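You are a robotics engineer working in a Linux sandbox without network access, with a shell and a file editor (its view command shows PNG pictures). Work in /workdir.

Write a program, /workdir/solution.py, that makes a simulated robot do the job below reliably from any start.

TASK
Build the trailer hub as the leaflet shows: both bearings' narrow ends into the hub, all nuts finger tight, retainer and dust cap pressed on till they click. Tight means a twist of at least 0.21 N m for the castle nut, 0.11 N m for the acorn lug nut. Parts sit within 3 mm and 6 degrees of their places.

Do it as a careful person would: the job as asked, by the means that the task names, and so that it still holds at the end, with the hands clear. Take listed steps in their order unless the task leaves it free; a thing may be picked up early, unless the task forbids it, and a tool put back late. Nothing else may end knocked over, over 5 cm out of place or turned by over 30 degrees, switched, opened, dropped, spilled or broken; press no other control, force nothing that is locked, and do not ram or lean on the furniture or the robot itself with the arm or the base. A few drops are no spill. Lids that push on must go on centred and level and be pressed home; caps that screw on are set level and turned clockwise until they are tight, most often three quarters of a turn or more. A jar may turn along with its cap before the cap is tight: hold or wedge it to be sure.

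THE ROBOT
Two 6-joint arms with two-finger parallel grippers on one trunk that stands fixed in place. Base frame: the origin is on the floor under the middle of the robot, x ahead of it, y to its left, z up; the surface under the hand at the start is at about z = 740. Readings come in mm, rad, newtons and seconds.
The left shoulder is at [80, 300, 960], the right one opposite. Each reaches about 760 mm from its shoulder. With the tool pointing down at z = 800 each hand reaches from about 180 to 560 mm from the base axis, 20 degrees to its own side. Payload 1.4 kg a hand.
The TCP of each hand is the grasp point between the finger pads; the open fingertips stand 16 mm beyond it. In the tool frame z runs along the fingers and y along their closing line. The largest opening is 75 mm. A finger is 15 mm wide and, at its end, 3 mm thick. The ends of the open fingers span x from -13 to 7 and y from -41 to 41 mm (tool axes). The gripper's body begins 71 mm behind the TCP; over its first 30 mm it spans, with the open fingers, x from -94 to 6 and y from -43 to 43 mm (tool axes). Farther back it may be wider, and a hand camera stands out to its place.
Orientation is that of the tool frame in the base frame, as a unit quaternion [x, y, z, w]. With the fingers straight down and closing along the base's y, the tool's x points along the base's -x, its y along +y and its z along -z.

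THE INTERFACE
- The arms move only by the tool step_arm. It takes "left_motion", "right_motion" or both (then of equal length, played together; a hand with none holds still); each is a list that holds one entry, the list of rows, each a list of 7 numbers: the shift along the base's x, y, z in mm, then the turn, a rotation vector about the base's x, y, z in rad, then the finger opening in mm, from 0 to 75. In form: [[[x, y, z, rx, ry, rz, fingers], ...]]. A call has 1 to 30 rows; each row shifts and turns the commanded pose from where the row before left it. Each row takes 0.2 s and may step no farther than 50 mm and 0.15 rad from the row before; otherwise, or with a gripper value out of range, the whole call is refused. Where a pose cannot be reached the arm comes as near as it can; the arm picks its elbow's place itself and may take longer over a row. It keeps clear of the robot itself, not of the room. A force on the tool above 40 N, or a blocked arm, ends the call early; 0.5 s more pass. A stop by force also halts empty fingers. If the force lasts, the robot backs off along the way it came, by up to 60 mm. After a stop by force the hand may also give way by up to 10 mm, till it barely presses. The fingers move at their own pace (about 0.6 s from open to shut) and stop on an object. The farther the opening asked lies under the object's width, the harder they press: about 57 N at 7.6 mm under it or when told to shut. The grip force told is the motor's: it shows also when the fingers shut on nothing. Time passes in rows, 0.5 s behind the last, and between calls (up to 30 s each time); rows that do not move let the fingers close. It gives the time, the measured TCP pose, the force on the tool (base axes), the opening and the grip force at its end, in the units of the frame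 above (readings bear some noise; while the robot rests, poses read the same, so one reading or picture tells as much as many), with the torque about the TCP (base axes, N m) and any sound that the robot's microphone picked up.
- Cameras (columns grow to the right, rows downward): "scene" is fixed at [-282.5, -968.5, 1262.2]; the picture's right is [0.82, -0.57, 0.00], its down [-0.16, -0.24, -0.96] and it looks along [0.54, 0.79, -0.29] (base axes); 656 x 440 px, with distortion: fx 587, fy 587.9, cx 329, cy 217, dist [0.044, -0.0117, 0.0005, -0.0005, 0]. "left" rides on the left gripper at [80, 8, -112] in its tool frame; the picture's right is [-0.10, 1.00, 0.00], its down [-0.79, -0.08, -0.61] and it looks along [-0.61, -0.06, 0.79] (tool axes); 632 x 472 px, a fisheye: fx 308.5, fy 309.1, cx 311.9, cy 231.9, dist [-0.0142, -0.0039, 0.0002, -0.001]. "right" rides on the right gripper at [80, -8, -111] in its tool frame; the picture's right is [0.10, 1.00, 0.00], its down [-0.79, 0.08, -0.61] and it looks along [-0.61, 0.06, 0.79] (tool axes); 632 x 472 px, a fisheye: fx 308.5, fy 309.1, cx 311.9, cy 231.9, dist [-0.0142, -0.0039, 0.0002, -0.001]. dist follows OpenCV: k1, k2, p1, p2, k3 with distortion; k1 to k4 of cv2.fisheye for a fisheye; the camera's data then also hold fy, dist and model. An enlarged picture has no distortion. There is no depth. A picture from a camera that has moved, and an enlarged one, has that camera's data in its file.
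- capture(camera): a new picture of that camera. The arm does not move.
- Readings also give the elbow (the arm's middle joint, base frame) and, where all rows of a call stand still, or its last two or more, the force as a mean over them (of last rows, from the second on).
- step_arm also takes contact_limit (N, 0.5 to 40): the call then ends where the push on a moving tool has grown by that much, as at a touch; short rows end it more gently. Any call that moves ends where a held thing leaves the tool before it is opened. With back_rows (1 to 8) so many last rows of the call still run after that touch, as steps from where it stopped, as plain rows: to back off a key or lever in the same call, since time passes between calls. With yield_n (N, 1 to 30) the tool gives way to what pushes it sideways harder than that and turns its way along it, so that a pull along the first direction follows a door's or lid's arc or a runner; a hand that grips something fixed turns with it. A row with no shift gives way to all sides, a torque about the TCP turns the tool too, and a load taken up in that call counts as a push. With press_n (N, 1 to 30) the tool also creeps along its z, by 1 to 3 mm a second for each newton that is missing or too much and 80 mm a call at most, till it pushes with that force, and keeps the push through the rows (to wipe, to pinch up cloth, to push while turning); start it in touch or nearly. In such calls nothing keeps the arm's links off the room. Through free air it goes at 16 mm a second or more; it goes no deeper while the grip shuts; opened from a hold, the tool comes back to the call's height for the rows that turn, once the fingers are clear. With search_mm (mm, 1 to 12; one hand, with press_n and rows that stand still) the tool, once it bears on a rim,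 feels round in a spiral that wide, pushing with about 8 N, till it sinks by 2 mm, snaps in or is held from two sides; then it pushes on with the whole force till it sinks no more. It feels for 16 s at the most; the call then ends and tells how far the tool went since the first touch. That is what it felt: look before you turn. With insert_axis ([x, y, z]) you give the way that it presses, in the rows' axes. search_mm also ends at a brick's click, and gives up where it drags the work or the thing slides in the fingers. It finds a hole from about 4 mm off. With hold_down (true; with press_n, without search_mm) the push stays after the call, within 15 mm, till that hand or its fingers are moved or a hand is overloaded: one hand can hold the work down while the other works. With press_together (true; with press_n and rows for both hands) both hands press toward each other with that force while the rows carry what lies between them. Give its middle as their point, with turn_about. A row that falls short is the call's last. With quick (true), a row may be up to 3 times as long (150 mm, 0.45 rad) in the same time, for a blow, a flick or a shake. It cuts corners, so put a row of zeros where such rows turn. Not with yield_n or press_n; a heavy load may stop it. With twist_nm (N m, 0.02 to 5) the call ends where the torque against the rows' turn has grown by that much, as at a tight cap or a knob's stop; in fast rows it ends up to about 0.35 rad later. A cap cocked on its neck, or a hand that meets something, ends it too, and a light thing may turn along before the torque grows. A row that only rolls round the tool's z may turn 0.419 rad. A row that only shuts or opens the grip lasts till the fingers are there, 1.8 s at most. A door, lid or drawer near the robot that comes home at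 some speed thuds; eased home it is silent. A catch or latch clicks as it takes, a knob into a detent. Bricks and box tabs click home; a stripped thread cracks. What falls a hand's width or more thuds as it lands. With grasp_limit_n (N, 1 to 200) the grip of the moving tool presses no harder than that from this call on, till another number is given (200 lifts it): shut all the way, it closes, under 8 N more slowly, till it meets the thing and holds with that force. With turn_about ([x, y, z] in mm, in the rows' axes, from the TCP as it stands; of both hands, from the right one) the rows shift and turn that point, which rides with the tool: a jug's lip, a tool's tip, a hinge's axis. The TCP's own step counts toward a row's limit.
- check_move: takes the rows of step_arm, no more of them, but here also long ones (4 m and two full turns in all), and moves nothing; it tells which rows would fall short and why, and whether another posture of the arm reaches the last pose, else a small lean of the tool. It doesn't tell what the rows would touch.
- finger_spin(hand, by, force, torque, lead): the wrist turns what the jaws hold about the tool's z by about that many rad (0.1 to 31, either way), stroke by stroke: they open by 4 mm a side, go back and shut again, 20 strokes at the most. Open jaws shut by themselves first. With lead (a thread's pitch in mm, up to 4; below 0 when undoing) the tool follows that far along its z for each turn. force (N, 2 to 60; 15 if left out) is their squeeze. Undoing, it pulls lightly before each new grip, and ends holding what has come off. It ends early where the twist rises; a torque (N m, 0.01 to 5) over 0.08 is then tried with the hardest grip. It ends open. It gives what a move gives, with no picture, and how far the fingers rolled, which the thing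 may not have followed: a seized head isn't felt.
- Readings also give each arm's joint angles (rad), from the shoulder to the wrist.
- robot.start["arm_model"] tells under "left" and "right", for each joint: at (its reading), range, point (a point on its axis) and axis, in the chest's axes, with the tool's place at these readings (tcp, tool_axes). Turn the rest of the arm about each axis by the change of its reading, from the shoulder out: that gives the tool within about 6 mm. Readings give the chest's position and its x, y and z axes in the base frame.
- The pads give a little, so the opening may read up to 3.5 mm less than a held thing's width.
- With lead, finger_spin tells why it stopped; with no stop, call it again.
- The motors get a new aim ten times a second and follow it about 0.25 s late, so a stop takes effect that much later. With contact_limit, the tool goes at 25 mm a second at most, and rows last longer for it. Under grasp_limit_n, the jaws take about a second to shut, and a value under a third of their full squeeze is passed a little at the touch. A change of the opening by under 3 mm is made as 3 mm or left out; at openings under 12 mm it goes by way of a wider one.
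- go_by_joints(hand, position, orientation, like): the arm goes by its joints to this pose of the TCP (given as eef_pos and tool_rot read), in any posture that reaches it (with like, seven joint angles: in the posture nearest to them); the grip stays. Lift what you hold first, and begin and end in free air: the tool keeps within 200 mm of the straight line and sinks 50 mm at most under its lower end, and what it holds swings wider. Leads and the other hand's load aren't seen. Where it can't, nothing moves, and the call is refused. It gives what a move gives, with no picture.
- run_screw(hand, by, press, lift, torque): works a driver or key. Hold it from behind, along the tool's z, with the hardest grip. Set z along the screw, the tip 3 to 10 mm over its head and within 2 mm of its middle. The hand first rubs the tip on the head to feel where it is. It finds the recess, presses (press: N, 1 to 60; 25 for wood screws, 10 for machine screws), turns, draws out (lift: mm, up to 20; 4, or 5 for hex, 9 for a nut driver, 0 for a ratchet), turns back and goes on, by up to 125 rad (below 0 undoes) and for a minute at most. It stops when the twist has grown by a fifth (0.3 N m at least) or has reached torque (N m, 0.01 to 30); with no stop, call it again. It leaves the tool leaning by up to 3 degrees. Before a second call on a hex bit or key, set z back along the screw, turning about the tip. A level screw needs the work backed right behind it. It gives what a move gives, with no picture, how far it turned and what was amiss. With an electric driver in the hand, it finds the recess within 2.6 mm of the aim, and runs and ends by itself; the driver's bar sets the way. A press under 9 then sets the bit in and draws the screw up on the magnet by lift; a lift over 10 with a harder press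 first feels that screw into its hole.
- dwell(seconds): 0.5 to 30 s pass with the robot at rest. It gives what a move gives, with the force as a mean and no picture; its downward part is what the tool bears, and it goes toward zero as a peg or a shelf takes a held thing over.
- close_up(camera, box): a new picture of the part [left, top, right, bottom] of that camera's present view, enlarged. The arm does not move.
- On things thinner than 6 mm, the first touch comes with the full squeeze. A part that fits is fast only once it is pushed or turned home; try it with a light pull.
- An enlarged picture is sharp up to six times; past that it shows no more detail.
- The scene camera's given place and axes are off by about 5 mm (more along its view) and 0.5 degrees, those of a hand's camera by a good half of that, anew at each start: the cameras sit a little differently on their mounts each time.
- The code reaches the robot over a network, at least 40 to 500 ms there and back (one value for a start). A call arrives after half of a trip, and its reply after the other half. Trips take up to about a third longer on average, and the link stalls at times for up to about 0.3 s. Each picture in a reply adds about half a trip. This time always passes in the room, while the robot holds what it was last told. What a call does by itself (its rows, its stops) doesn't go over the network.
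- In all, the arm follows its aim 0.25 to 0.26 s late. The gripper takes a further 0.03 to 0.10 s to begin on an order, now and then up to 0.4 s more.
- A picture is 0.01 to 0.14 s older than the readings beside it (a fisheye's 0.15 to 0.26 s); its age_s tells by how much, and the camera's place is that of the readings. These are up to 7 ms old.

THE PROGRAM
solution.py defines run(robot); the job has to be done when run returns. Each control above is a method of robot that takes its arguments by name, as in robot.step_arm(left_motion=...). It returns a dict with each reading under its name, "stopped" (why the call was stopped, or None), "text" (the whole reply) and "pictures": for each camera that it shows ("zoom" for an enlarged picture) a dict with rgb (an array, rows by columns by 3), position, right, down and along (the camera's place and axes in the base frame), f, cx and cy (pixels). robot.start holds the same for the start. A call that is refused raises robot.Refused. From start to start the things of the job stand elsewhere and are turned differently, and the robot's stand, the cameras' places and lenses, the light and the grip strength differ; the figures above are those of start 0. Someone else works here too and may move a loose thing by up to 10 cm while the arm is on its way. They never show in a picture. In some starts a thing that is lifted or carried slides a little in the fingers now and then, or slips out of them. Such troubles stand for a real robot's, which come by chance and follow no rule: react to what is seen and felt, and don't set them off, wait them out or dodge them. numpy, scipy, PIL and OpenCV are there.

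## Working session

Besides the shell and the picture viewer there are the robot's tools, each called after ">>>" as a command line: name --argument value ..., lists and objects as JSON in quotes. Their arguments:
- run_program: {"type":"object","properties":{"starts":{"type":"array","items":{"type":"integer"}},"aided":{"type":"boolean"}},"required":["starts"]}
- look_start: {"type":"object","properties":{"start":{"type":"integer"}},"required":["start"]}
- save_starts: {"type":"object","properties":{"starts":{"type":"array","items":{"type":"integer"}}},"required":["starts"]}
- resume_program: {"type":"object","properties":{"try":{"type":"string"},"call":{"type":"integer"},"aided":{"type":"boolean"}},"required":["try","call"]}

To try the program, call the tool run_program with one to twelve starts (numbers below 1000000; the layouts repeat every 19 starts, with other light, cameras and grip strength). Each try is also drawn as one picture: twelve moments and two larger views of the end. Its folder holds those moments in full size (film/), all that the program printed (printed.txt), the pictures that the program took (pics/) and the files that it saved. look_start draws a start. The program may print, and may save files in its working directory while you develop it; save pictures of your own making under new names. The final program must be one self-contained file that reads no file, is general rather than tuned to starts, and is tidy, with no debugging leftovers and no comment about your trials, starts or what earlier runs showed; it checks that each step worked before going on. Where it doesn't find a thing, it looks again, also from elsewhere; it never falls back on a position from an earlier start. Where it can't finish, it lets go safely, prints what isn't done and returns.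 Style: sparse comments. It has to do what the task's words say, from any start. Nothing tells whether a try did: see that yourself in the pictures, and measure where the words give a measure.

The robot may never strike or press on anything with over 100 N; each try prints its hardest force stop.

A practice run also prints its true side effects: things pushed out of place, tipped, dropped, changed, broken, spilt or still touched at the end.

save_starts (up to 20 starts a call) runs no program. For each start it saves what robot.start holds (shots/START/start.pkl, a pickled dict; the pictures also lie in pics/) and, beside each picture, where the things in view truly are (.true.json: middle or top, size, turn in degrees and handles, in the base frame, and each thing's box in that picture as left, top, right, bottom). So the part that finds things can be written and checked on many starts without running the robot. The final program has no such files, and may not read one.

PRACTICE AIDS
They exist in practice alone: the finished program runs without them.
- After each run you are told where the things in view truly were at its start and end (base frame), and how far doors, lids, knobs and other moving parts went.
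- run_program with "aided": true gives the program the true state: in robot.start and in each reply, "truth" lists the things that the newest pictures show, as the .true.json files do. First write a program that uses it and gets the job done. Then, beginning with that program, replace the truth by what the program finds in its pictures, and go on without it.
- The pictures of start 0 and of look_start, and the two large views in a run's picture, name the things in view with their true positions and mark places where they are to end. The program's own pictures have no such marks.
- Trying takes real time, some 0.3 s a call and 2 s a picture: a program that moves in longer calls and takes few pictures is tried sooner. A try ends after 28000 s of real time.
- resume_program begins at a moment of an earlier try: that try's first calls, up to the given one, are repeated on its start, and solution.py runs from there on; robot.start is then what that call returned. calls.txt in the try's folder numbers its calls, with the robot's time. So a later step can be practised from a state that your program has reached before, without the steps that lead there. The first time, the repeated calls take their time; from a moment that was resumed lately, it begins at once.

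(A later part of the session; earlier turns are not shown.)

```bash
cd /workdir; cat src/8_fit.py; cat src/9_run.py; cat dev/x17.py
```

```text
# ---------------------------------------------------------------- putting the parts on

class Step:
    """How a part goes on, in heights of its lower face: where it meets a rim, is let go and ends."""

    def __init__(self, kind, mouth, low, seat, lean=12, over=164.0, twist=0.0):
        self.kind, self.mouth, self.low, self.seat = kind, mouth, low, seat
        self.lean, self.over, self.twist, self.stud, self.clicked = lean, over, twist, None, False


STEPS = [Step(seal, 67.8, 58.5, 57.4, lean=-15), Step(inner, 130.9, 80, 67.8), Step(hub, None, 59, 57.5, over=167),
         Step(outer, 130.9, 125.8, 117.7), Step(washer, 149.3, 139, 132.2), Step(castle, 149.3, 144.5, 135, twist=0.36),
         Step(retainer, 151.3, 142, 138.3, over=168), Step(cap, 132.5, 129.7, 128.5, over=168),
         *(Step(lug, 128, 119, 109.6, over=150, twist=0.24) for _ in STUDS)]
GAP = 3.0
PITCH = 1.5
SIXTH = np.pi / 3
HEADINGS = np.arange(36) * 10 * DEGREE
Wrench = collections.namedtuple("Wrench", "hold gape first span")


def runs(free):
    """For each of a ring of places, how many free ones follow it downward and upward."""
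    twice = np.r_[free, free].astype(int)
    count = lambda row: int(np.cumprod(row[1:len(free)]).sum())
    return [(count(twice[i + len(free)::-1]), count(twice[i:])) for i in range(len(free))]


class Assembly(Handling):
    def base(self, step, hub_pose=None):
        """The pose, at the table's level, of the axis that a step's part goes on."""
        if step.kind is not lug and hub_pose is None:
            return self.stand.pose
        offset = STUDS[step.stud] * [1, 1, 0] if step.kind is lug else np.zeros(3)
        return (hub_pose or self.hub.pose) @ Pose(offset - 57.5 * Z)

    def sight(self, hand, step, picture):
        """The step's axis as a picture shows it."""
        others = self.screens(hand) + [(t.kind.shape, t.pose) for t in self.mounted if t is not self.hub]
        if not self.hub:
            ray = unit(self.stand.centre - picture.pose.p)
            pose, score = locate(picture, stand, [self.stand.pose.shifted(ray * d) for d in (0, -6, 6)], 8, (8, 0.04), others)
            log('  stand', pose and pose @ (130 * Z) - self.stand.pose @ (130 * Z))  #dev
            if score < 0.3:
                raise Trouble("cannot make out the stand")
            self.sightings.append((hand, hand.read, self.stand, hand.pose.inv @ pose))
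            return pose
        others = [(STAND[4:5], self.stand.pose)] + others[:2 if hand.held else 1] + [
            (t.kind.shape, t.pose) for t in self.mounted if t.kind in (castle, retainer, cap, lug)]
        ray = unit(self.hub.centre - picture.pose.p)
        pose, score = locate(picture, hub, [self.hub.pose.shifted(ray * d) for d in (0, -5, 5)], 8, (6, 0.04), others)
        if score < 0.65:
            pose, score = locate(picture, hub, hub.spins(self.hub.pose), 12, (6, 0.04), others, tries=4)
        if score < 0.4:
            raise Trouble("cannot make out the hub")
        pose = hub.nearest(pose, self.hub.pose)
        spun = about(2, bearing_of(pose.R[:, 0]) - bearing_of(self.hub.pose.R[:, 0]))
        log('  hub', pose @ (90 * Z) - self.hub.pose @ (90 * Z), 'tilt', angle(pose.axis, Z) / DEGREE, 'spun', rotvec(spun)[2] / DEGREE, score)  #dev
        for thing in self.mounted:
            if thing.kind in (hub, lug):
                thing.pose = thing.pose.turned(spun, self.stand.pose.p)
        return self.base(step, pose)

    def view_of_work(self, hand, step):
        spots = [(self.hub.pose @ (55 * Z), 85) if self.hub else (self.stand.pose @ ((step.mouth or 70) * 0.6 * Z), 100)]
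        if hand.held:
            spots.append((hand.part @ (step.kind.middle * Z), step.kind.span + 10))
        return hand.look(*spots)

    def headings(self, hand, step, hold, heights, opening, margin=0.8):
        """The postures, at some heights, that hold a part on its axis at each heading, and which of them are free."""
        base, hold = Pose(self.base(step).p), self.squared(hold)
        tools = [[base @ Pose(h * Z, about(2, heading)) @ hold.inv for h in heights] for heading in HEADINGS]
        postures = np.array([[inverse(hand.side, tool) for tool in column] for column in tools])
        free = ease(postures).min(1) > 0.04
        if free.any():
            rooms = self.room(hand, postures[free].reshape(-1, 6), opening, laden=False)
            free[free] = rooms.reshape(-1, len(heights)).min(1) > margin
        return postures, free

    def behind_cap(self, point, eye):
        return any(CAP[0].hides(t.pose.inv @ [point], t.pose.inv @ eye)[0] for t in self.mounted if t.kind is cap)

    def approach(self, hand, step, hold, margin=0.8):
        """The best (cost, tool pose) from which to bring a part down, held so."""
        heights = step.over, (step.over + step.low) / 2, step.low
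        postures, free = self.headings(hand, step, hold, heights, step.kind.width + 6, margin)
        options = []
        for q, ok, (down, up) in zip(postures, free, runs(free)):
            eye = forward(hand.side, q[-1]) @ hand.mount.p
            if ok and not (step.kind is lug and self.behind_cap(self.base(step) @ (129 * Z), eye)):
                tool, cost = forward(hand.side, q[0]), comfort(q) + 0.3 * max(0, 3 - min(down, up))
                if step.kind is hub:
                    # A stud that points away from the shoulder would be hard to reach.
                    cost += 0.6 * math.cos(5 * (bearing_of((tool @ hold).R[:, 0]) - bearing_of(tool.p - shoulder(hand.side))))
                options.append((cost, tool))
        return min(options, key=lambda option: option[0]) if options else None

    def mountable(self, step, most):
        """A function that lists, for a thing, the left hand's grasps with which it can go on."""
        @functools.lru_cache(None)
        def cost_of(lean):
            if not -50 <= lean <= most or (step.kind is hub and not 0 <= lean <= 25):
                return None
            R = tool_axes(0, lean * DEGREE)
            found = self.approach(self.left, step, Pose(max(step.kind.pinch, 7) * Z - R @ PINCH, R).inv)
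            return found and found[0] + abs(lean - step.lean) / 16

        return lambda thing: [grasp._replace(cost=grasp.cost + cost_of(lean_of(grasp.tool.inv @ thing.pose)))
                              for grasp in self.grasps(self.left, thing, lambda lean: cost_of(lean) is not None)]

    def align(self, hand, step, height, aside=0.0, tolerance=0.9):
        """Bring the held part level and on its axis, as far over a height as the shoulder will then lower it."""
        for attempt in range(5):
            picture = self.view_of_work(hand, step)
            self.feel(hand, picture)
            part, target = hand.part, self.sight(hand, step, picture)
            place = target @ (height * Z) - GAP * hand.drift(hand.hold.p)[:3] + aside * unit(hand.pose.R[:, 0] * [1, 1, 0])
            miss, tilt = part.p - place, angle(part.axis, target.axis)
            log('  align', miss, tilt / DEGREE); import devtools; devtools.compare(hand, step, target)  #dev
            if np.linalg.norm(miss[:2]) < tolerance + 0.15 * attempt and abs(miss[2]) < 2 and tilt < 1.8 * DEGREE:
                break
            goal = Pose(place, swing(part.axis, target.axis) @ part.R) @ hand.hold.inv
            if np.linalg.norm(miss) > 3 or tilt > 2 * DEGREE:
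                hand.line(goal, step=10)
            hand.settle(goal, hand.hold.p, rounds=3)
        return target

    @staticmethod
    def height(hand, target):
        return (target.inv @ hand.part.p)[2]

    def wriggle(self, hand, wobble):
        """Turn the held part to and fro and round a small spiral, bearing on it lightly, so that it finds its way."""
        start, pivot = hand.pose, hand.part.p
        phases = np.linspace(0, 1, 17)[1:]
        for extent in (0.4, 0.25, 0.12, 0.0):
            poses = [start.turned(about(2, -extent * math.sin(2 * np.pi * t)), pivot)
                     .shifted(wobble * math.sin(np.pi * t) * np.array([math.cos(12 * t), math.sin(12 * t), 0])) for t in phases]
            postures = np.array([inverse(hand.side, pose) for pose in poses])
            rooms = self.room(hand, np.vstack([hand.q, postures]), hand.width, laden=False)
            if ease(postures).min() > -0.02 and rooms.min() > min(rooms[0], 3) - wobble - 0.5:
                break
        hand.follow(postures, rest=1, force=-4 * Z)

    def sink(self, hand, target, height, stride):
        """Lower the held part along its axis to a height; tells whether it got there."""
        catches = 0
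        for _ in range(40):
            before = self.height(hand, target)
            depth = min(stride, before - height + 1.5)
            if before < height + 0.5 or catches > 2:
                break
            if stride < 5:
                hand.dip(depth, hand.hold.p)
            else:
                hand.line(Pose(target @ ((before - depth) * Z), hand.part.R) @ hand.hold.inv, step=6, rest=1)
            log('  sink', target.inv @ hand.part.p, hand.force)  #dev
            if before - self.height(hand, target) < 0.4 * depth:
                catches += 1
                self.wriggle(hand, 1.2 * catches)
                log('  wriggled', target.inv @ hand.part.p, hand.force)  #dev
        hand.relax()
        return self.height(hand, target) < height + 0.5

    def enter(self, hand, step):
        """Feed the held part in past its rim; where it will not go, try a little to either side."""
        depth = min(6.0, step.mouth - step.low)
        for aside in (0, -1.6, 1.6, -3, 3):
            target = self.align(hand, step, step.mouth, aside)
            hand.dip(self.height(hand, target) - step.mouth + 1, hand.hold.p)
            self.sink(hand, target, step.mouth - depth, 3.5)
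            picture = self.view_of_work(hand, step)
            self.feel(hand, picture)
            target = self.sight(hand, step, picture)
            height = self.height_seen(hand.part, step.kind, target, picture)
            log('  entered', target.inv @ hand.part.p, 'height', height, 'tilt', angle(hand.part.axis, target.axis) / DEGREE); import devtools; devtools.compare(hand, step, target)  #dev
            if height < step.mouth - 0.6 * depth and angle(hand.part.axis, target.axis) < 8 * DEGREE:
                return target
            hand.line(hand.pose.shifted((step.mouth + GAP + 1 - min(height, step.mouth)) * Z), step=4)
        raise Trouble("the " + step.kind.name + " will not go on")

    @staticmethod
    def height_seen(pose, kind, target, picture):
        """The height of a part on an axis, by its line of sight more than by its apparent size."""
        centre, ray = target.inv @ (pose @ (kind.middle * Z)), unit(pose.p - picture.pose.p) @ target.R
        slide = -(centre[:2] @ ray[:2]) / (ray[:2] @ ray[:2] + 0.3)
        return centre[2] + slide * ray[2] - kind.middle

    def bring_on(self, step):
        hand = self.left
        plan = self.approach(hand, step, hand.hold) or self.approach(hand, step, hand.hold, -1.5)
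        if not plan:
            raise Trouble("held badly")
        self.travel(hand, plan[1])
        if step.kind is hub:
            self.feel(hand, hand.look((hand.part @ (50 * Z), 90)))
            target = self.stand.pose
            goal = Pose(target @ (155 * Z), swing(hand.part.axis, Z) @ hand.part.R) @ hand.hold.inv
            hand.line(goal, step=8)
            hand.settle(goal, hand.hold.p, rounds=3)
        else:
            top = 151.5 if step.kind is cap else 149.3
            if step.kind is not lug and step.mouth < top - 5:
                target = self.align(hand, step, top, tolerance=2.2)
                if not self.sink(hand, target, step.mouth + GAP + 3, 16):
                    raise Trouble("caught on the spindle")
            target = self.enter(hand, step)
        if step.low < (step.mouth or 200) - 7 and not self.sink(hand, target, step.low, 14 if step.kind in (hub, inner) else 3.5):
            if self.height(hand, target) > step.low + 4 and step.kind in (hub, seal):
                raise Trouble("caught on the spindle")

    def wrench(self, step):
        """The hold on a nut with which the hand can turn it farthest, and the heading to start from."""
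        best = None
        for play, lean in itertools.product((15, 10), np.arange(-10, 41, 5)):
            R, gape = tool_axes(0, lean * DEGREE), step.kind.width + play
            hold = Pose((24 if step.kind is lug else 9) * Z - R @ PINCH, R).inv
            postures, free = self.headings(self.left, step, hold, (step.seat, step.seat + 7), gape)
            for i, (down, _) in enumerate(runs(free)):
                worth = min(down, 19) + play / 2 - abs(lean - 10) / 8 - comfort(postures[i]) - comfort(postures[i - down])
                worth -= 8 * (down < 7)
                if free[i] and down >= 4 and (not best or worth > best[0]):
                    best = worth, Wrench(hold, gape, HEADINGS[i], min(down, 19) * 10 * DEGREE)
        if not best:
            raise Trouble("no room to turn the " + step.kind.name)
        log('  wrench', lean_of(best[1].hold), best[1].gape, best[1].first / DEGREE, best[1].span / DEGREE)  #dev
        return best[1]

    def stroke(self, hand, arc, squeeze, twist, pace=0.135):
        """Shut the fingers on a nut and turn it clockwise; tells how far, and whether the nut held them back."""
        start, pivot, stopped = hand.pose, hand.part.p, False
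        postures = [inverse(hand.side, start.turned(about(2, -a), pivot).shifted(-a * PITCH / 2 / np.pi * Z))
                    for a in np.linspace(0, arc, int(abs(arc) / pace) + 2)[1:]]
        hand.opening = 0.0
        try:
            hand.follow(postures, wait=5, rest=1, force=-1.5 * Z, grasp_limit_n=squeeze, twist_nm=twist)
        except Trouble as trouble:
            stopped = "torque" in str(trouble)
            if not stopped and "left the tool" not in str(trouble):
                raise
        turned = arc / 2 - wrapped(rotvec(hand.pose.R @ start.R.T)[2] + arc / 2)
        log('  stroke', turned / DEGREE, stopped, 'w', hand.width, 'drift', hand.part.p - pivot, hand.reply['left_ft_torque']); import devtools; devtools.tell(hand, 'nut', above=830)  #dev
        return turned, stopped

    def start_thread(self, step):
        """Give a nut that has just been put on as much of a turn as there is room for."""
        hand = self.left
        hand.hold = self.squared(hand.hold)
        free = self.headings(hand, step, hand.hold, (step.low,), step.kind.width + 8)[1]
        room = runs(free)[round(bearing_of(hand.part.R[:, 0]) / DEGREE / 10) % 36][0]
        if room > 2 and abs(lean_of(hand.hold)) < 30:
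            self.stroke(hand, min(room - 2, 12) * 10 * DEGREE, 200, 0.15)

    def regrip(self, nut, wrench, near):
        """Bring the open fingers round a nut's flats, as far back as they may go; tells by how much they fall short."""
        hand, slack = self.left, max(0.1, SIXTH - wrench.span + 0.2)
        hand.opening = wrench.gape
< truncated lines 259-270 >
...)
                             for a in np.linspace(back, 0, int(abs(back) / 0.25) + 2)[1:]], wait=3, quick=True, grasp_limit_n=200)
            else:
                self.travel(hand, max((goal.shifted(h * Z) for h in (20, 13, 6)), key=lambda pose: ease(inverse(hand.side, pose)) > 0))
            seen = self.see(hand, nut, 8, others=[(t.kind.shape, t.pose) for t in self.mounted if t.kind is cap])
            nut.pose = Pose(seen.p, about(2, bearing_of(seen.R[:, 0])))
            miss = (hand.pose @ wrench.hold).inv @ nut.pose
            log('  regrip', miss.p, wrapped(6 * bearing_of(miss.R[:, 0])) / 6 / DEGREE)  #dev
            room = 3.5 + attempt / 2
            if (abs(miss.p) < (room, (wrench.gape - nut.kind.width) / 2 - 2, room)).all() and abs(wrapped(6 * (short - shortfall()))) < 1.2:
                hand.hold = hand.pose.inv @ nut.pose
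                return short
        raise Trouble("cannot get a grip on the " + nut.kind.name)

    def screw(self, step, nut):
        """Run a nut down with a light grip, stroke by stroke, and tighten it slowly till it twice stops the hand."""
        hand, kind, wrench = self.left, step.kind, self.wrench(step)
        stiff, stops, total = False, 0, 0.0
        while total < 20 * np.pi:
            expected = bearing_of(nut.pose.R[:, 0])
            arc = (wrench.span // SIXTH * SIXTH or wrench.span) - self.regrip(nut, wrench, total > 0)
            lag = wrapped(bearing_of(nut.pose.R[:, 0]) - expected)
            if stiff or (total > 0 and lag > 0.2):
                turned, stiff = self.stroke(hand, np.clip(arc, 0.3, 0.7), 200, step.twist, 0.03)
                stops = (stops + 1) * (stiff and abs(hand.width - kind.width) < 2.5)
            else:
                turned, stiff = self.stroke(hand, max(arc, 0.3), 270 / kind.radius, 0.16)
                stiff = stiff or hand.width > kind.width + 0.8
            nut.pose = Pose(nut.pose.p - turned * PITCH / 2 / np.pi * Z, about(2, bearing_of((hand.pose @ wrench.hold).R[:, 0])))
            total += max(turned, 0.5)
            if stops > 1:
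                hand.grip(wrench.gape)
                return self.withdraw(hand, 30)
        raise Trouble("the " + kind.name + " does not come tight")

    def press_home(self, step):
        """Press on a part with the fingertips till it clicks."""
        hand, tip = self.left, np.array([2.0, 0, 16])
        top = step.seat + step.kind.height
        options = [self.approach(hand, Step(step.kind, None, top + 3, 0, over=top + 20), Pose(-R @ tip, R).inv)
                   for R in (tool_axes(0, lean * DEGREE) for lean in (0, 10, 20, 30))]
        if not any(options):
            raise Trouble("no room to press the " + step.kind.name)
        tool = min(((plan[0] + 0.5 * k, plan[1]) for k, plan in enumerate(options) if plan), key=lambda plan: plan[0])[1]
        hand.opening = 25.0 if step.kind is retainer else 13.0
        self.travel(hand, tool)
        target = self.sight(hand, step, self.view_of_work(hand, step))
        goal = Pose(target @ (top * Z) - 5 * hand.drift(tip)[:3] - tool.R @ tip, tool.R)
        hand.line(goal, step=8)
        hand.settle(goal, tip, rounds=3)
        self.touch_down(hand, tip, 10)
        hand.heard = []
        with contextlib.suppress(Trouble):
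            for force in (10, 18, 25, 31, 36):
                hand.push(force, tip)
                log('  push', force, target.inv @ (hand.pose @ tip), hand.force, hand.heard)  #dev
                if hand.heard:
                    break
        hand.relax()
        hand.line(hand.pose.shifted(25 * Z), step=10)
        return bool(hand.heard)




# ---------------------------------------------------------------- the job

class Job(Assembly):
    def candidates(self, kind):
        """The loose things of a kind; for want of one bearing, the other is taken as lying upside down."""
        if kind in self.lacking() and (kind is not lug or all(t.kind is not lug for t in self.things)):
            self.survey()
        bearings = [t for t in self.things if t.kind in (inner, outer)]
        if kind in (inner, outer) and bearings and all(t.kind is not kind for t in bearings):
            bearings[-1].kind, bearings[-1].pose = kind, bearings[-1].pose @ Pose(kind.height * Z, about(0, np.pi))
        things = [t for t in self.things if t.kind is kind]
        if not things:
            raise Trouble("cannot find the " + kind.name)
        return things

    def shift(self, things, worth):
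        """Move the first of some things that can be got at or else one that hems them in."""
        def apart(other):
            return min(np.linalg.norm(other.centre - thing.centre) for thing in things) - other.kind.span

        for thing in things + [t for t in sorted(self.things, key=apart) if t not in things and apart(t) < 110]:
            with contextlib.suppress(Blocked):
                return self.restage(thing, worth if thing in things else self.handiness)
        raise Blocked("cannot get at the " + things[0].kind.name)

    def clear_round_spindle(self):
        """Take away what would be hard to reach once the hub is on."""
        for _ in range(2):
            self.mounted += [Thing(hub, self.stand.pose @ Pose(57.5 * Z)), Thing(cap, self.stand.pose @ Pose(128.5 * Z))]
            near = [t for t in self.things if t.kind is not hub for apart in [np.linalg.norm((t.centre - self.stand.centre)[:2])]
                    if apart < 100 or (apart < 220 and all(len(self.grasps(hand, t)) < 6 for hand in self.hands))]
            del self.mounted[-2:]
            for thing in near:
                with contextlib.suppress(Blocked):
                    self.restage(thing, self.handiness)

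    def fetch(self, step):
        """Get a step's part into the left hand, held so that it can go on."""
        direct, anyhow = self.mountable(step, 50 if step.kind is lug else 37), self.mountable(step, 50)

        def worth(thing):
            options = direct(thing)
            return cheapest(options).cost if options else 9 + self.handiness(thing)

        for moves in range(6):
            things = sorted(self.candidates(step.kind), key=lambda t: worth(t) + self.random.uniform(0, 3 * self.setbacks))
            for choices in (direct, anyhow)[:1 + (moves > 1 or self.setbacks > 0)]:
                if choices(things[0]):
                    return self.take(self.left, things[0], choices)
            self.shift(things, worth)
        raise Trouble("cannot get the " + step.kind.name + " ready")

    def inspect(self, step, least=0.4):
        """The pose on its axis in which a step's part is seen, from here or from elsewhere; None if it is not there."""
        hand, kind = self.left, step.kind
        for attempt in range(4):
            if attempt or np.linalg.norm(hand.pose.p - self.base(step) @ (step.over * Z)) > 70:
                self.face(hand, step, attempt)
            picture = hand.look((self.base(step) @ (110 * Z), 100 if kind is not lug else 130))
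            if kind is hub:
                target, others = self.stand.pose, self.screens(hand) + [(STAND[4:5], self.stand.pose)]
            else:
                target = self.sight(hand, step, picture)
                shift = target @ self.base(step).inv
                others = self.screens(hand) + [(STAND[4:5], shift @ self.stand.pose)] * (kind not in (cap, lug)) + [
                    (t.kind.shape, shift @ t.pose) for t in self.mounted if t.kind is (cap if kind is lug else hub)]
            heights = np.arange(step.seat, (step.mouth or 100) + 6, 7)
            guesses = [pose for h in heights for pose in kind.spins(target @ Pose(h * Z))]
            pose, score = locate(picture, kind, guesses, 9, (4, 0.06), others, tries=5)
            if score > least:
                height = (target.inv @ pose.p)[2] if kind is hub else self.height_seen(pose, kind, target, picture)
                seen = target.inv @ pose
                log('  inspect', kind.name, 'height', height, 'seat', step.seat, seen.p, 'tilt', angle(seen.axis, Z) / DEGREE, score)  #dev
                ray = unit(pose.p - picture.pose.p) @ target.R
                return self.base(step) @ seen.shifted(ray * (height - seen.p[2]) / ray[2])

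    def face(self, hand, step, variant):
        """Bring the camera to where it has a step's place in clear view."""
        point = self.base(step) @ ((step.seat + 10) * Z)
        ahead = bearing_of(point - shoulder(hand.side)) + (0, -0.6, 0.6, 0)[variant]
        views = itertools.product(range(190, 320, 25), range(20, 56, 5), np.arange(-8, 9) * 0.25)
        for far, slant, aside in sorted(views, key=lambda v: v[0] / 8 + abs(v[1] - 40) + 20 * abs(v[2])):
            pose = self.viewpoint(hand, point, far, slant * DEGREE, ahead + aside)
            if self.usable(hand, pose) and not (step.kind is lug and self.behind_cap(point, pose @ hand.mount.p)):
                hand.opening = 75.0
                return self.travel(hand, pose)
        raise Trouble("no view of the " + step.kind.name)

    def judge(self, step, pose, highest):
        """Go on if a part lies level on its axis below a height; else it counts as loose again."""
        thing, self.started = self.started, None
        if pose is None:
            raise Missing(thing)
        thing.pose, seen = pose, self.base(step).inv @ pose
        if seen.p[2] > highest or angle(seen.axis, Z) > 8 * DEGREE or np.linalg.norm(seen.p[:2]) > (9 if step.kind is hub else 4):
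            self.things.append(thing)
            raise Trouble("the " + step.kind.name + " sits askew")
        self.started = thing
        return seen.p[2]

    def fit(self, step):
        """Take a step on from wherever it stands, and check it."""
        hand, kind = self.left, step.kind
        if not self.started:
            if kind is hub and not hand.held:
                self.clear_round_spindle()
                self.calibrate(hand)
            if not hand.held:
                self.fetch(step)
            self.bring_on(step)
            if step.twist:
                self.start_thread(step)
            self.started = hand.held
            self.things.remove(self.started)
            self.let_go(hand, 30)
        thing, clicks = self.started, kind in (retainer, cap)
        self.judge(step, self.inspect(step), max(step.low, step.seat) + 4 if step.twist or clicks else step.seat + 3.5)
        if step.twist:
            self.screw(step, thing)
        if clicks:
            step.clicked = self.press_home(step) or step.clicked
        if step.twist or clicks:
            height = self.judge(step, self.inspect(step), step.low + 4)
            if height > step.seat + 2.5 or (clicks and not step.clicked):
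                raise Trouble("the " + kind.name + " is not home")
        thing.pose = Pose(self.base(step) @ (step.seat * Z), about(2, bearing_of(thing.pose.R[:, 0])))
        self.mounted.append(thing)
        self.started, self.hub = None, thing if kind is hub else self.hub

    def recover(self, step, trouble):
        """Get clear, and find out anew where things are."""
        lost = [(trouble.thing, trouble.thing.centre)] if isinstance(trouble, Missing) else []
        for hand in self.hands:
            if hand.held or hand.pose.p[2] < TABLE + 175:
                hand.call("dwell", seconds=0.5)
                if hand.held and not self.grasped(hand, hand.held.kind):
                    lost.append((hand.held, hand.pose.p))
                    hand.held = None
                if not hand.held and hand.opening < hand.width:
                    hand.grip(hand.width + 10)
                with contextlib.suppress(Trouble):
                    self.withdraw(hand, 30)
        for hand in self.hands:
            if hand.held:
                with contextlib.suppress(Trouble):
                    self.feel(hand, hand.look((hand.part @ (hand.held.kind.middle * Z), hand.held.kind.span + 25)))
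                if hand is self.right or hand.held.kind is not step.kind or self.setbacks % 2 == 0 or "badly" in str(trouble):
                    self.set_down(hand)
        for thing, point in lost:
            self.things = [t for t in self.things if t is not thing]
            if thing.kind is step.kind and np.linalg.norm((point - self.base(step).p)[:2]) < 45 and self.inspect(step, 0.55):
                self.started = thing
            else:
                self.started = None if thing is self.started else self.started
                self.survey(first=[point])

    def set_down(self, hand):
        hand.held.pose = hand.part
        self.put(hand, self.rests(hand.held, self.handiness))

    def persist(self, step):
        trouble = None
        for self.setbacks in range(12):
            try:
                if trouble:
                    self.recover(step, trouble)
                return self.fit(step)
            except Trouble as again:
                trouble = again
                import traceback; log('TROUBLE', step.kind.name, self.setbacks, trouble, [f.name for f in traceback.extract_tb(again.__traceback__)][1:]); self.checkpoint('trouble')  #dev
        raise trouble

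    def build(self):
        self.get_bearings()
        self.survey()
        self.checkpoint('surveyed')  #dev
        self.assemble()

    def assemble(self):
        for k, step in list(enumerate(STEPS))[len(self.mounted):]:
            if step.kind is lug:
                step.stud = 2 * k % len(STUDS)
            log('STEP', k, step.kind.name)  #dev
            self.persist(step)
            self.checkpoint('step%d' % k)  #dev

    def checkpoint(self, name):  #dev
        pass  #dev

    def leave(self):
        """Set down what is held and draw both hands back."""
        for hand in self.hands:
            with contextlib.suppress(Trouble):
                if hand.held:
                    self.withdraw(hand)
                    self.set_down(hand)
        for hand in self.hands:
            with contextlib.suppress(Trouble):
                self.make_way(hand)


def run(robot):
    job = Job(robot)
    try:
        job.build()
    except Trouble as trouble:
        print("Stopped:", trouble)
        print("Not fitted:", ", ".join(kind.name for kind in PARTS[len(job.mounted):]))
    job.leave()
from aid import *
import devtools, traceback, time
class Abort(Exception): pass
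class Dev(Job):
    troubles=0
    def checkpoint(self,name):
        if name=='trouble':
            self.troubles+=1; name='trouble%d'%self.troubles
        try: save(self,name)
        except Exception as e: log('nosave',repr(e))
        if self.troubles>=LIMIT or devtools.D.clock()>3600: raise Abort()
LIMIT=8
def run(robot):
    job=Dev(Counter(robot))
    try:
        try: job.build(); print('DONE troubles',job.troubles,'cpu',int(time.process_time()))
        except Trouble as t: print('Stopped',t,len(job.mounted)); log(traceback.format_exc())
        job.leave()
    except Exception as e:
        log(traceback.format_exc()); print('FAILED',repr(e),len(job.mounted))
```

```bash
cd /workdir; sed -n 250,275p src/8_fit.py; cat src/1_geometry.py src/2_shapes.py
```

```text
        free = self.headings(hand, step, hand.hold, (step.low,), step.kind.width + 8)[1]
        room = runs(free)[round(bearing_of(hand.part.R[:, 0]) / DEGREE / 10) % 36][0]
        if room > 2 and abs(lean_of(hand.hold)) < 30:
            self.stroke(hand, min(room - 2, 12) * 10 * DEGREE, 200, 0.15)

    def regrip(self, nut, wrench, near):
        """Bring the open fingers round a nut's flats, as far back as they may go; tells by how much they fall short."""
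        hand, slack = self.left, max(0.1, SIXTH - wrench.span + 0.2)
        hand.opening = wrench.gape

        def shortfall():
            return max(-0.1, (wrench.first - bearing_of(nut.pose.R[:, 0]) + slack) % SIXTH - slack)

        for attempt in range(4):
            short = shortfall()
            goal = Pose(nut.pose.p, about(2, wrench.first - short)) @ wrench.hold.inv
            if attempt:
                hand.line(goal, step=8)
            elif near:
                back = (wrench.first - short - bearing_of((hand.pose @ wrench.hold).R[:, 0]) + 1) % (2 * np.pi) - 1
                hand.follow([inverse(hand.side, goal.turned(about(2, -a), nut.pose.p))
                             for a in np.linspace(back, 0, int(abs(back) / 0.25) + 2)[1:]], wait=3, quick=True, grasp_limit_n=200)
            else:
                self.travel(hand, max((goal.shifted(h * Z) for h in (20, 13, 6)), key=lambda pose: ease(inverse(hand.side, pose)) > 0))
            seen = self.see(hand, nut, 8, others=[(t.kind.shape, t.pose) for t in self.mounted if t.kind is cap])
            nut.pose = Pose(seen.p, about(2, bearing_of(seen.R[:, 0])))
"""Builds the trailer hub on its spindle with two arms and their hand cameras."""
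import collections
import contextlib
import functools
import itertools
import math

import cv2
import numpy as np
from scipy.optimize import least_squares
from scipy.spatial import ConvexHull
from scipy.spatial.transform import Rotation

cv2.setNumThreads(1)
X, Y, Z = np.eye(3)
DEGREE = np.pi / 180
TABLE = 740.0
from devtools import log, trace  #dev


def unit(v):
    return v / (np.linalg.norm(v, axis=-1, keepdims=True) + 1e-12)


def turn(vector):
    return Rotation.from_rotvec(vector).as_matrix()


def rotvec(matrix):
    return Rotation.from_matrix(matrix).as_rotvec()


def angle(a, b):
    return float(np.arccos(np.clip(unit(a) @ unit(b), -1, 1)))


def bearing_of(v):
    return math.atan2(v[1], v[0])


def wrapped(a):
    return (a + np.pi) % (2 * np.pi) - np.pi


def swing(a, b):
    """The least turn that takes direction a to direction b."""
    axis = np.cross(a, b)
    if np.linalg.norm(axis) < 1e-9:
        axis = np.cross(a, X if abs(unit(a)[0]) < 0.9 else Y)
    return turn(unit(axis) * angle(a, b))


class Pose:
    def __init__(self, p=(0, 0, 0), R=None):
        self.p = np.array(p, float)
        self.R = np.eye(3) if R is None else np.array(R, float)

    def __matmul__(self, other):
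        if isinstance(other, Pose):
            return Pose(self.p + self.R @ other.p, self.R @ other.R)
        return np.asarray(other, float) @ self.R.T + self.p

    @property
    def inv(self):
        return Pose(-self.R.T @ self.p, self.R.T)

    @property
    def axis(self):
        return self.R[:, 2]

    def shifted(self, d):
        return Pose(self.p + d, self.R)

    def turned(self, R, about=None):
        about = self.p if about is None else about
        return Pose(about + R @ (self.p - about), R @ self.R)


# ---------------------------------------------------------------- shapes

class Lathe:
    """A surface of revolution; the profile (r, z) runs with the solid on its left."""

    def __init__(self, profile, at=(0, 0), faint=(), step=2.0, solid=True):
        self.at, self.solid = np.array([*at, 0.0]), solid
        profile = np.array(profile, float)
        self.a, self.b = profile[:-1], profile[1:]
        along = unit(self.b - self.a)
        self.normal = np.c_[along[:, 1], -along[:, 0]]
        closed = np.allclose(profile[0], profile[-1])
        rings = []
        for i, (r, z) in enumerate(profile[:-1] if closed else profile):
            if r > 0:
                before = self.normal[i - 1 if i or closed else 0]
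                after = self.normal[min(i, len(along) - 1)]
                count = int(np.clip(2 * np.pi * r / step, 12, 90))
                for t in np.arange(count) * 2 * np.pi / count:
                    rings.append([r, z, np.cos(t), np.sin(t), *before, *after, i not in faint])
        self.rings = np.array(rings)
        walls = [(i, (k + 0.5) / n) for i, length in enumerate(np.linalg.norm(self.b - self.a, axis=1))
                 for n in [int(round(length / step))] for k in range(n) if abs(self.normal[i, 0]) > 0.2]
        self.wall = np.array([[*(self.a[i] + s * (self.b[i] - self.a[i])), *self.normal[i]]
                              for i, s in walls]).reshape(-1, 4)

    def edges(self, eye):
        eye = eye - self.at
        r, z, c, s, r1, z1, r2, z2, sharp = self.rings.T
        out, up = eye[0] * c + eye[1] * s - r, eye[2] - z
        front1, front2 = r1 * out + z1 * up > 0, r2 * out + z2 * up > 0
        keep = (front1 != front2) | ((sharp > 0) & front1)
        points, tangents = [np.c_[r * c, r * s, z][keep]], [np.c_[-s, c, 0 * s][keep]]
        r, z, nr, nz = self.wall.T
        cos = (r - nz / nr * (eye[2] - z)) / (np.hypot(*eye[:2]) + 1e-9)
        keep = (abs(cos) < 0.97) & (nr > 0)
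        for sign in (1, -1):
            t = np.arctan2(eye[1], eye[0]) + sign * np.arccos(cos[keep])
            c, s = np.cos(t), np.sin(t)
            points.append(np.c_[(r[keep] + 0.01) * c, (r[keep] + 0.01) * s, z[keep]])
            tangents.append(np.c_[-nz[keep] * c, -nz[keep] * s, nr[keep]])
        return np.vstack(points) + self.at, np.vstack(tangents)

    def hides(self, points, eye):
        if not self.solid:
            return np.zeros(len(points), bool)
        p, d = (points - self.at)[:, None], unit(eye - points)[:, None]
        nr, nz = self.normal.T
        level = abs(nr) < 1e-6
        gap = (self.normal * self.a).sum(1) - nz * p[..., 2]
        rate = nz * d[..., 2]
        qa = nr ** 2 * (d[..., :2] ** 2).sum(-1) - rate ** 2
        qb = nr ** 2 * (p[..., :2] * d[..., :2]).sum(-1) + gap * rate
        qc = nr ** 2 * (p[..., :2] ** 2).sum(-1) - gap ** 2
        root = qb ** 2 - qa * qc
        hidden = np.zeros(len(points), bool)
        span = self.b - self.a
        with np.errstate(all="ignore"):
            for sign in (1, -1):
                t = np.where(level, gap / rate, (sign * np.sqrt(root) - qb) / qa)
                r = np.hypot(p[..., 0] + t * d[..., 0], p[..., 1] + t * d[..., 1]) - self.a[:, 0]
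                z = p[..., 2] + t * d[..., 2] - self.a[:, 1]
                s = (r * span[:, 0] + z * span[:, 1]) / (span ** 2).sum(1)
                hidden |= ((t > 0.4) & (s >= 0) & (s <= 1) & (abs(r * nr + z * nz) < 0.05)).any(1)
        return hidden


class Block:
    """A convex solid given by its corners."""

    def __init__(self, corners, step=2.0, solid=True, drawn=True):
        corners = np.array(corners, float)
        hull = ConvexHull(corners)
        self.corners, self.solid = corners, solid
        self.planes = np.unique(hull.equations.round(5), axis=0)
        samples = []
        for i, face in enumerate(hull.simplices if drawn else []):
            for k, j in enumerate(hull.neighbors[i]):
                n1, n2 = hull.equations[i, :3], hull.equations[j, :3]
                if j > i and n1 @ n2 < 0.999:
                    a, b = corners[np.delete(face, k)]
                    n = int(np.linalg.norm(b - a) / step)
                    samples += [[*(a + (m + 0.5) / n * (b - a)), *unit(b - a), *n1, *n2] for m in range(n)]
        self.samples = np.array(samples).reshape(-1, 4, 3)

    def edges(self, eye):
        p, tangent, n1, n2 = self.samples.transpose(1, 0, 2)
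        keep = (((eye - p) * n1).sum(1) > 0) | (((eye - p) * n2).sum(1) > 0)
        return p[keep], tangent[keep]

    def hides(self, points, eye, margin=-0.05):
        if not self.solid:
            return np.zeros(len(points), bool)
        height = points @ self.planes[:, :3].T + self.planes[:, 3] - margin
        rate = (eye - points) @ self.planes[:, :3].T + 1e-9
        t = -height / rate
        return np.where(rate < 0, t, 0).max(1).clip(0) < np.where(rate > 0, t, 1).min(1).clip(None, 1)


class Squashed:
    def __init__(self, piece, scale):
        self.piece, self.scale = piece, np.array(scale)

    def edges(self, eye):
        points, tangents = self.piece.edges(eye / self.scale)
        return points * self.scale, unit(tangents * self.scale)

    def hides(self, points, eye):
        return self.piece.hides(points / self.scale, eye / self.scale)


def prism(outline, z0, z1, at=(0, 0), **kw):
    return Block([(x + at[0], y + at[1], z) for x, y in outline for z in (z0, z1)], **kw)


def polygon(radius, n, phase=0.0):
    return [(radius * np.cos(t), radius * np.sin(t)) for t in phase + np.arange(n) * 2 * np.pi / n]


def rectangle(a, b):
    return [(a, b), (-a, b), (-a, -b), (a, -b)]


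def outline_of(shape, pose, eye, others=()):
    """The edge points and tangents of a shape that can be seen from eye, in the shape's frame."""
    local = pose.inv @ eye
    points, tangents = map(np.vstack, zip(*(piece.edges(local) for piece in shape)))
    for pieces, where in [(shape, pose), *others]:
        into, seen_from = where.inv @ pose, where.inv @ eye
        for piece in pieces:
            keep = ~piece.hides(into @ points, seen_from)
            points, tangents = points[keep], tangents[keep]
    return points, tangents


SEAL = [Lathe([(20.2, 0), (25, 0), (25.05, 9.5), (22, 9.8), (20.3, 9.7), (19.3, 8.6), (19.3, 0.9), (20.2, 0)], faint=(5, 6))]
BEARING = [Lathe([(13.87, 0), (21.35, 0), (21.35, 2.1), (19.5, 2.1), (17.5, 13), (17.9, 13), (17.9, 14.6), (13.87, 14.6),
                  (12.85, 13.55), (12.85, 0.95), (13.87, 0)], faint=(3, 4, 5))]
WASHER = [Lathe([(9.9, 0), (18.5, 0), (18.55, 2.5), (18.1, 2.9), (9.9, 2.9), (9.9, 0)], faint=(2,))]
RETAINER = [Lathe([(17.5, 0), (19.85, 0), (19.85, 14), (19.42, 14.6), (9.9, 14.6), (9.9, 12.8), (17.5, 12.8), (17.5, 0)],
                  faint=(2, 5, 6))]
CAP = [Lathe([(23, 0), (24.6, 0), (24.5, 4), (27.4, 4), (27.5, 5.6), (24.5, 5.2), (24.7, 29.7), (23.6, 33.4),
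              (12, 35.7), (0, 36)], faint=(2, 3, 6))]
CASTLE = [Block([(x, y, z) for radius, z in ((16.55, 0), (16.55, 11.4), (16, 12.4)) for x, y in polygon(radius, 6)], step=1.2),
          prism(polygon(11.4, 6), 12.3, 12.4, step=1.2, solid=False),
          *(Block([turn((k + 0.5) * np.pi / 3 * Z) @ [x, y, z] for x in (11.3, 13.65) for y in (-3.85, 3.85)
                   for z in (12.4, 16.2)], step=3.7) for k in range(6))]
LUG = [Lathe([(6.7, 6), (6.7, 0.9), (7.55, 0), (10, 0), (10.5, 0.5), (10.4, 6.2), (6.7, 6)], faint=(0, 4), step=1.5),
       prism(polygon(11.05, 6), 6.6, 27.5, step=1.2),
       Lathe([(9.35, 27.6), (8.95, 29.8), (7.75, 31.8), (5.5, 33.4), (2.9, 34.4), (0, 34.7)], faint=(1, 2, 3, 4), step=1.5)]
STUDS = np.array([(x, y, 70.5) for x, y in polygon(57.15, 5)])
HUB = [Lathe([(14.6, 0), (29, 0), (29, 44.2), (72, 44.2), (72, 52.3), (28.9, 52.3), (28.9, 60.8), (28.9, 75),
              (25, 74.9), (25, 68.5), (22, 68.5), (22, 60.2), (14.6, 60.2), (14.6, 0)], faint=(0, 2, 5), step=2.5),
       *(Lathe([(6.1, 52.4), (6.1, 69.5), (5.1, 70.5), (0, 70.5)], at=stud[:2], faint=(1, 2)) for stud in STUDS)]
STAND = [prism(rectangle(60, 75), 9.9, 10, step=4), prism(rectangle(60, 75), 0, 9.9, drawn=False),
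         prism(rectangle(22, 22), 10, 46, drawn=False), prism(rectangle(38.35, 38.35), 48.2, 48.4, step=4),
         Lathe([(23.1, 52), (23.1, 57.2), (19.1, 57.4), (19.1, 67.8), (12.35, 68), (12.35, 130.9), (9.35, 130.9),
                (9.35, 148.3), (8.5, 149.3), (0, 149.3)], faint=(0, 7)),
         *(Lathe([(5.1, 14.6), (0, 14.6)], at=xy, step=3) for xy in rectangle(49.3, 64.3))]
PEGS = [(x, 85) for x in range(-100, 101, 50)]
BOARD = [prism(rectangle(130, 120), 9.9, 10, step=6), prism(rectangle(130, 120), 0, 9.9, drawn=False),
         *(Lathe([(5.6, 10), (5.6, 18), (0, 18)], at=xy, step=1.5) for xy in PEGS)]


def fingers(opening):
    tip = [(x, y, 16) for x in (-3.5, 7.3) for y in (-0.1, 2.87)]
    root = [(x, y, -4) for x in (-23, 7.3) for y in (0.2, 6.35)]
    rest = [(x, y, -70) for x in (-79, 7.3) for y in (1.5, 20)]
    return [Block([(x, side * (opening / 2 + y), z) for x, y, z in corners], step=0.8, drawn=drawn)
            for side in (1, -1) for corners, drawn in ((tip + root, True), (root + rest, False))]
```

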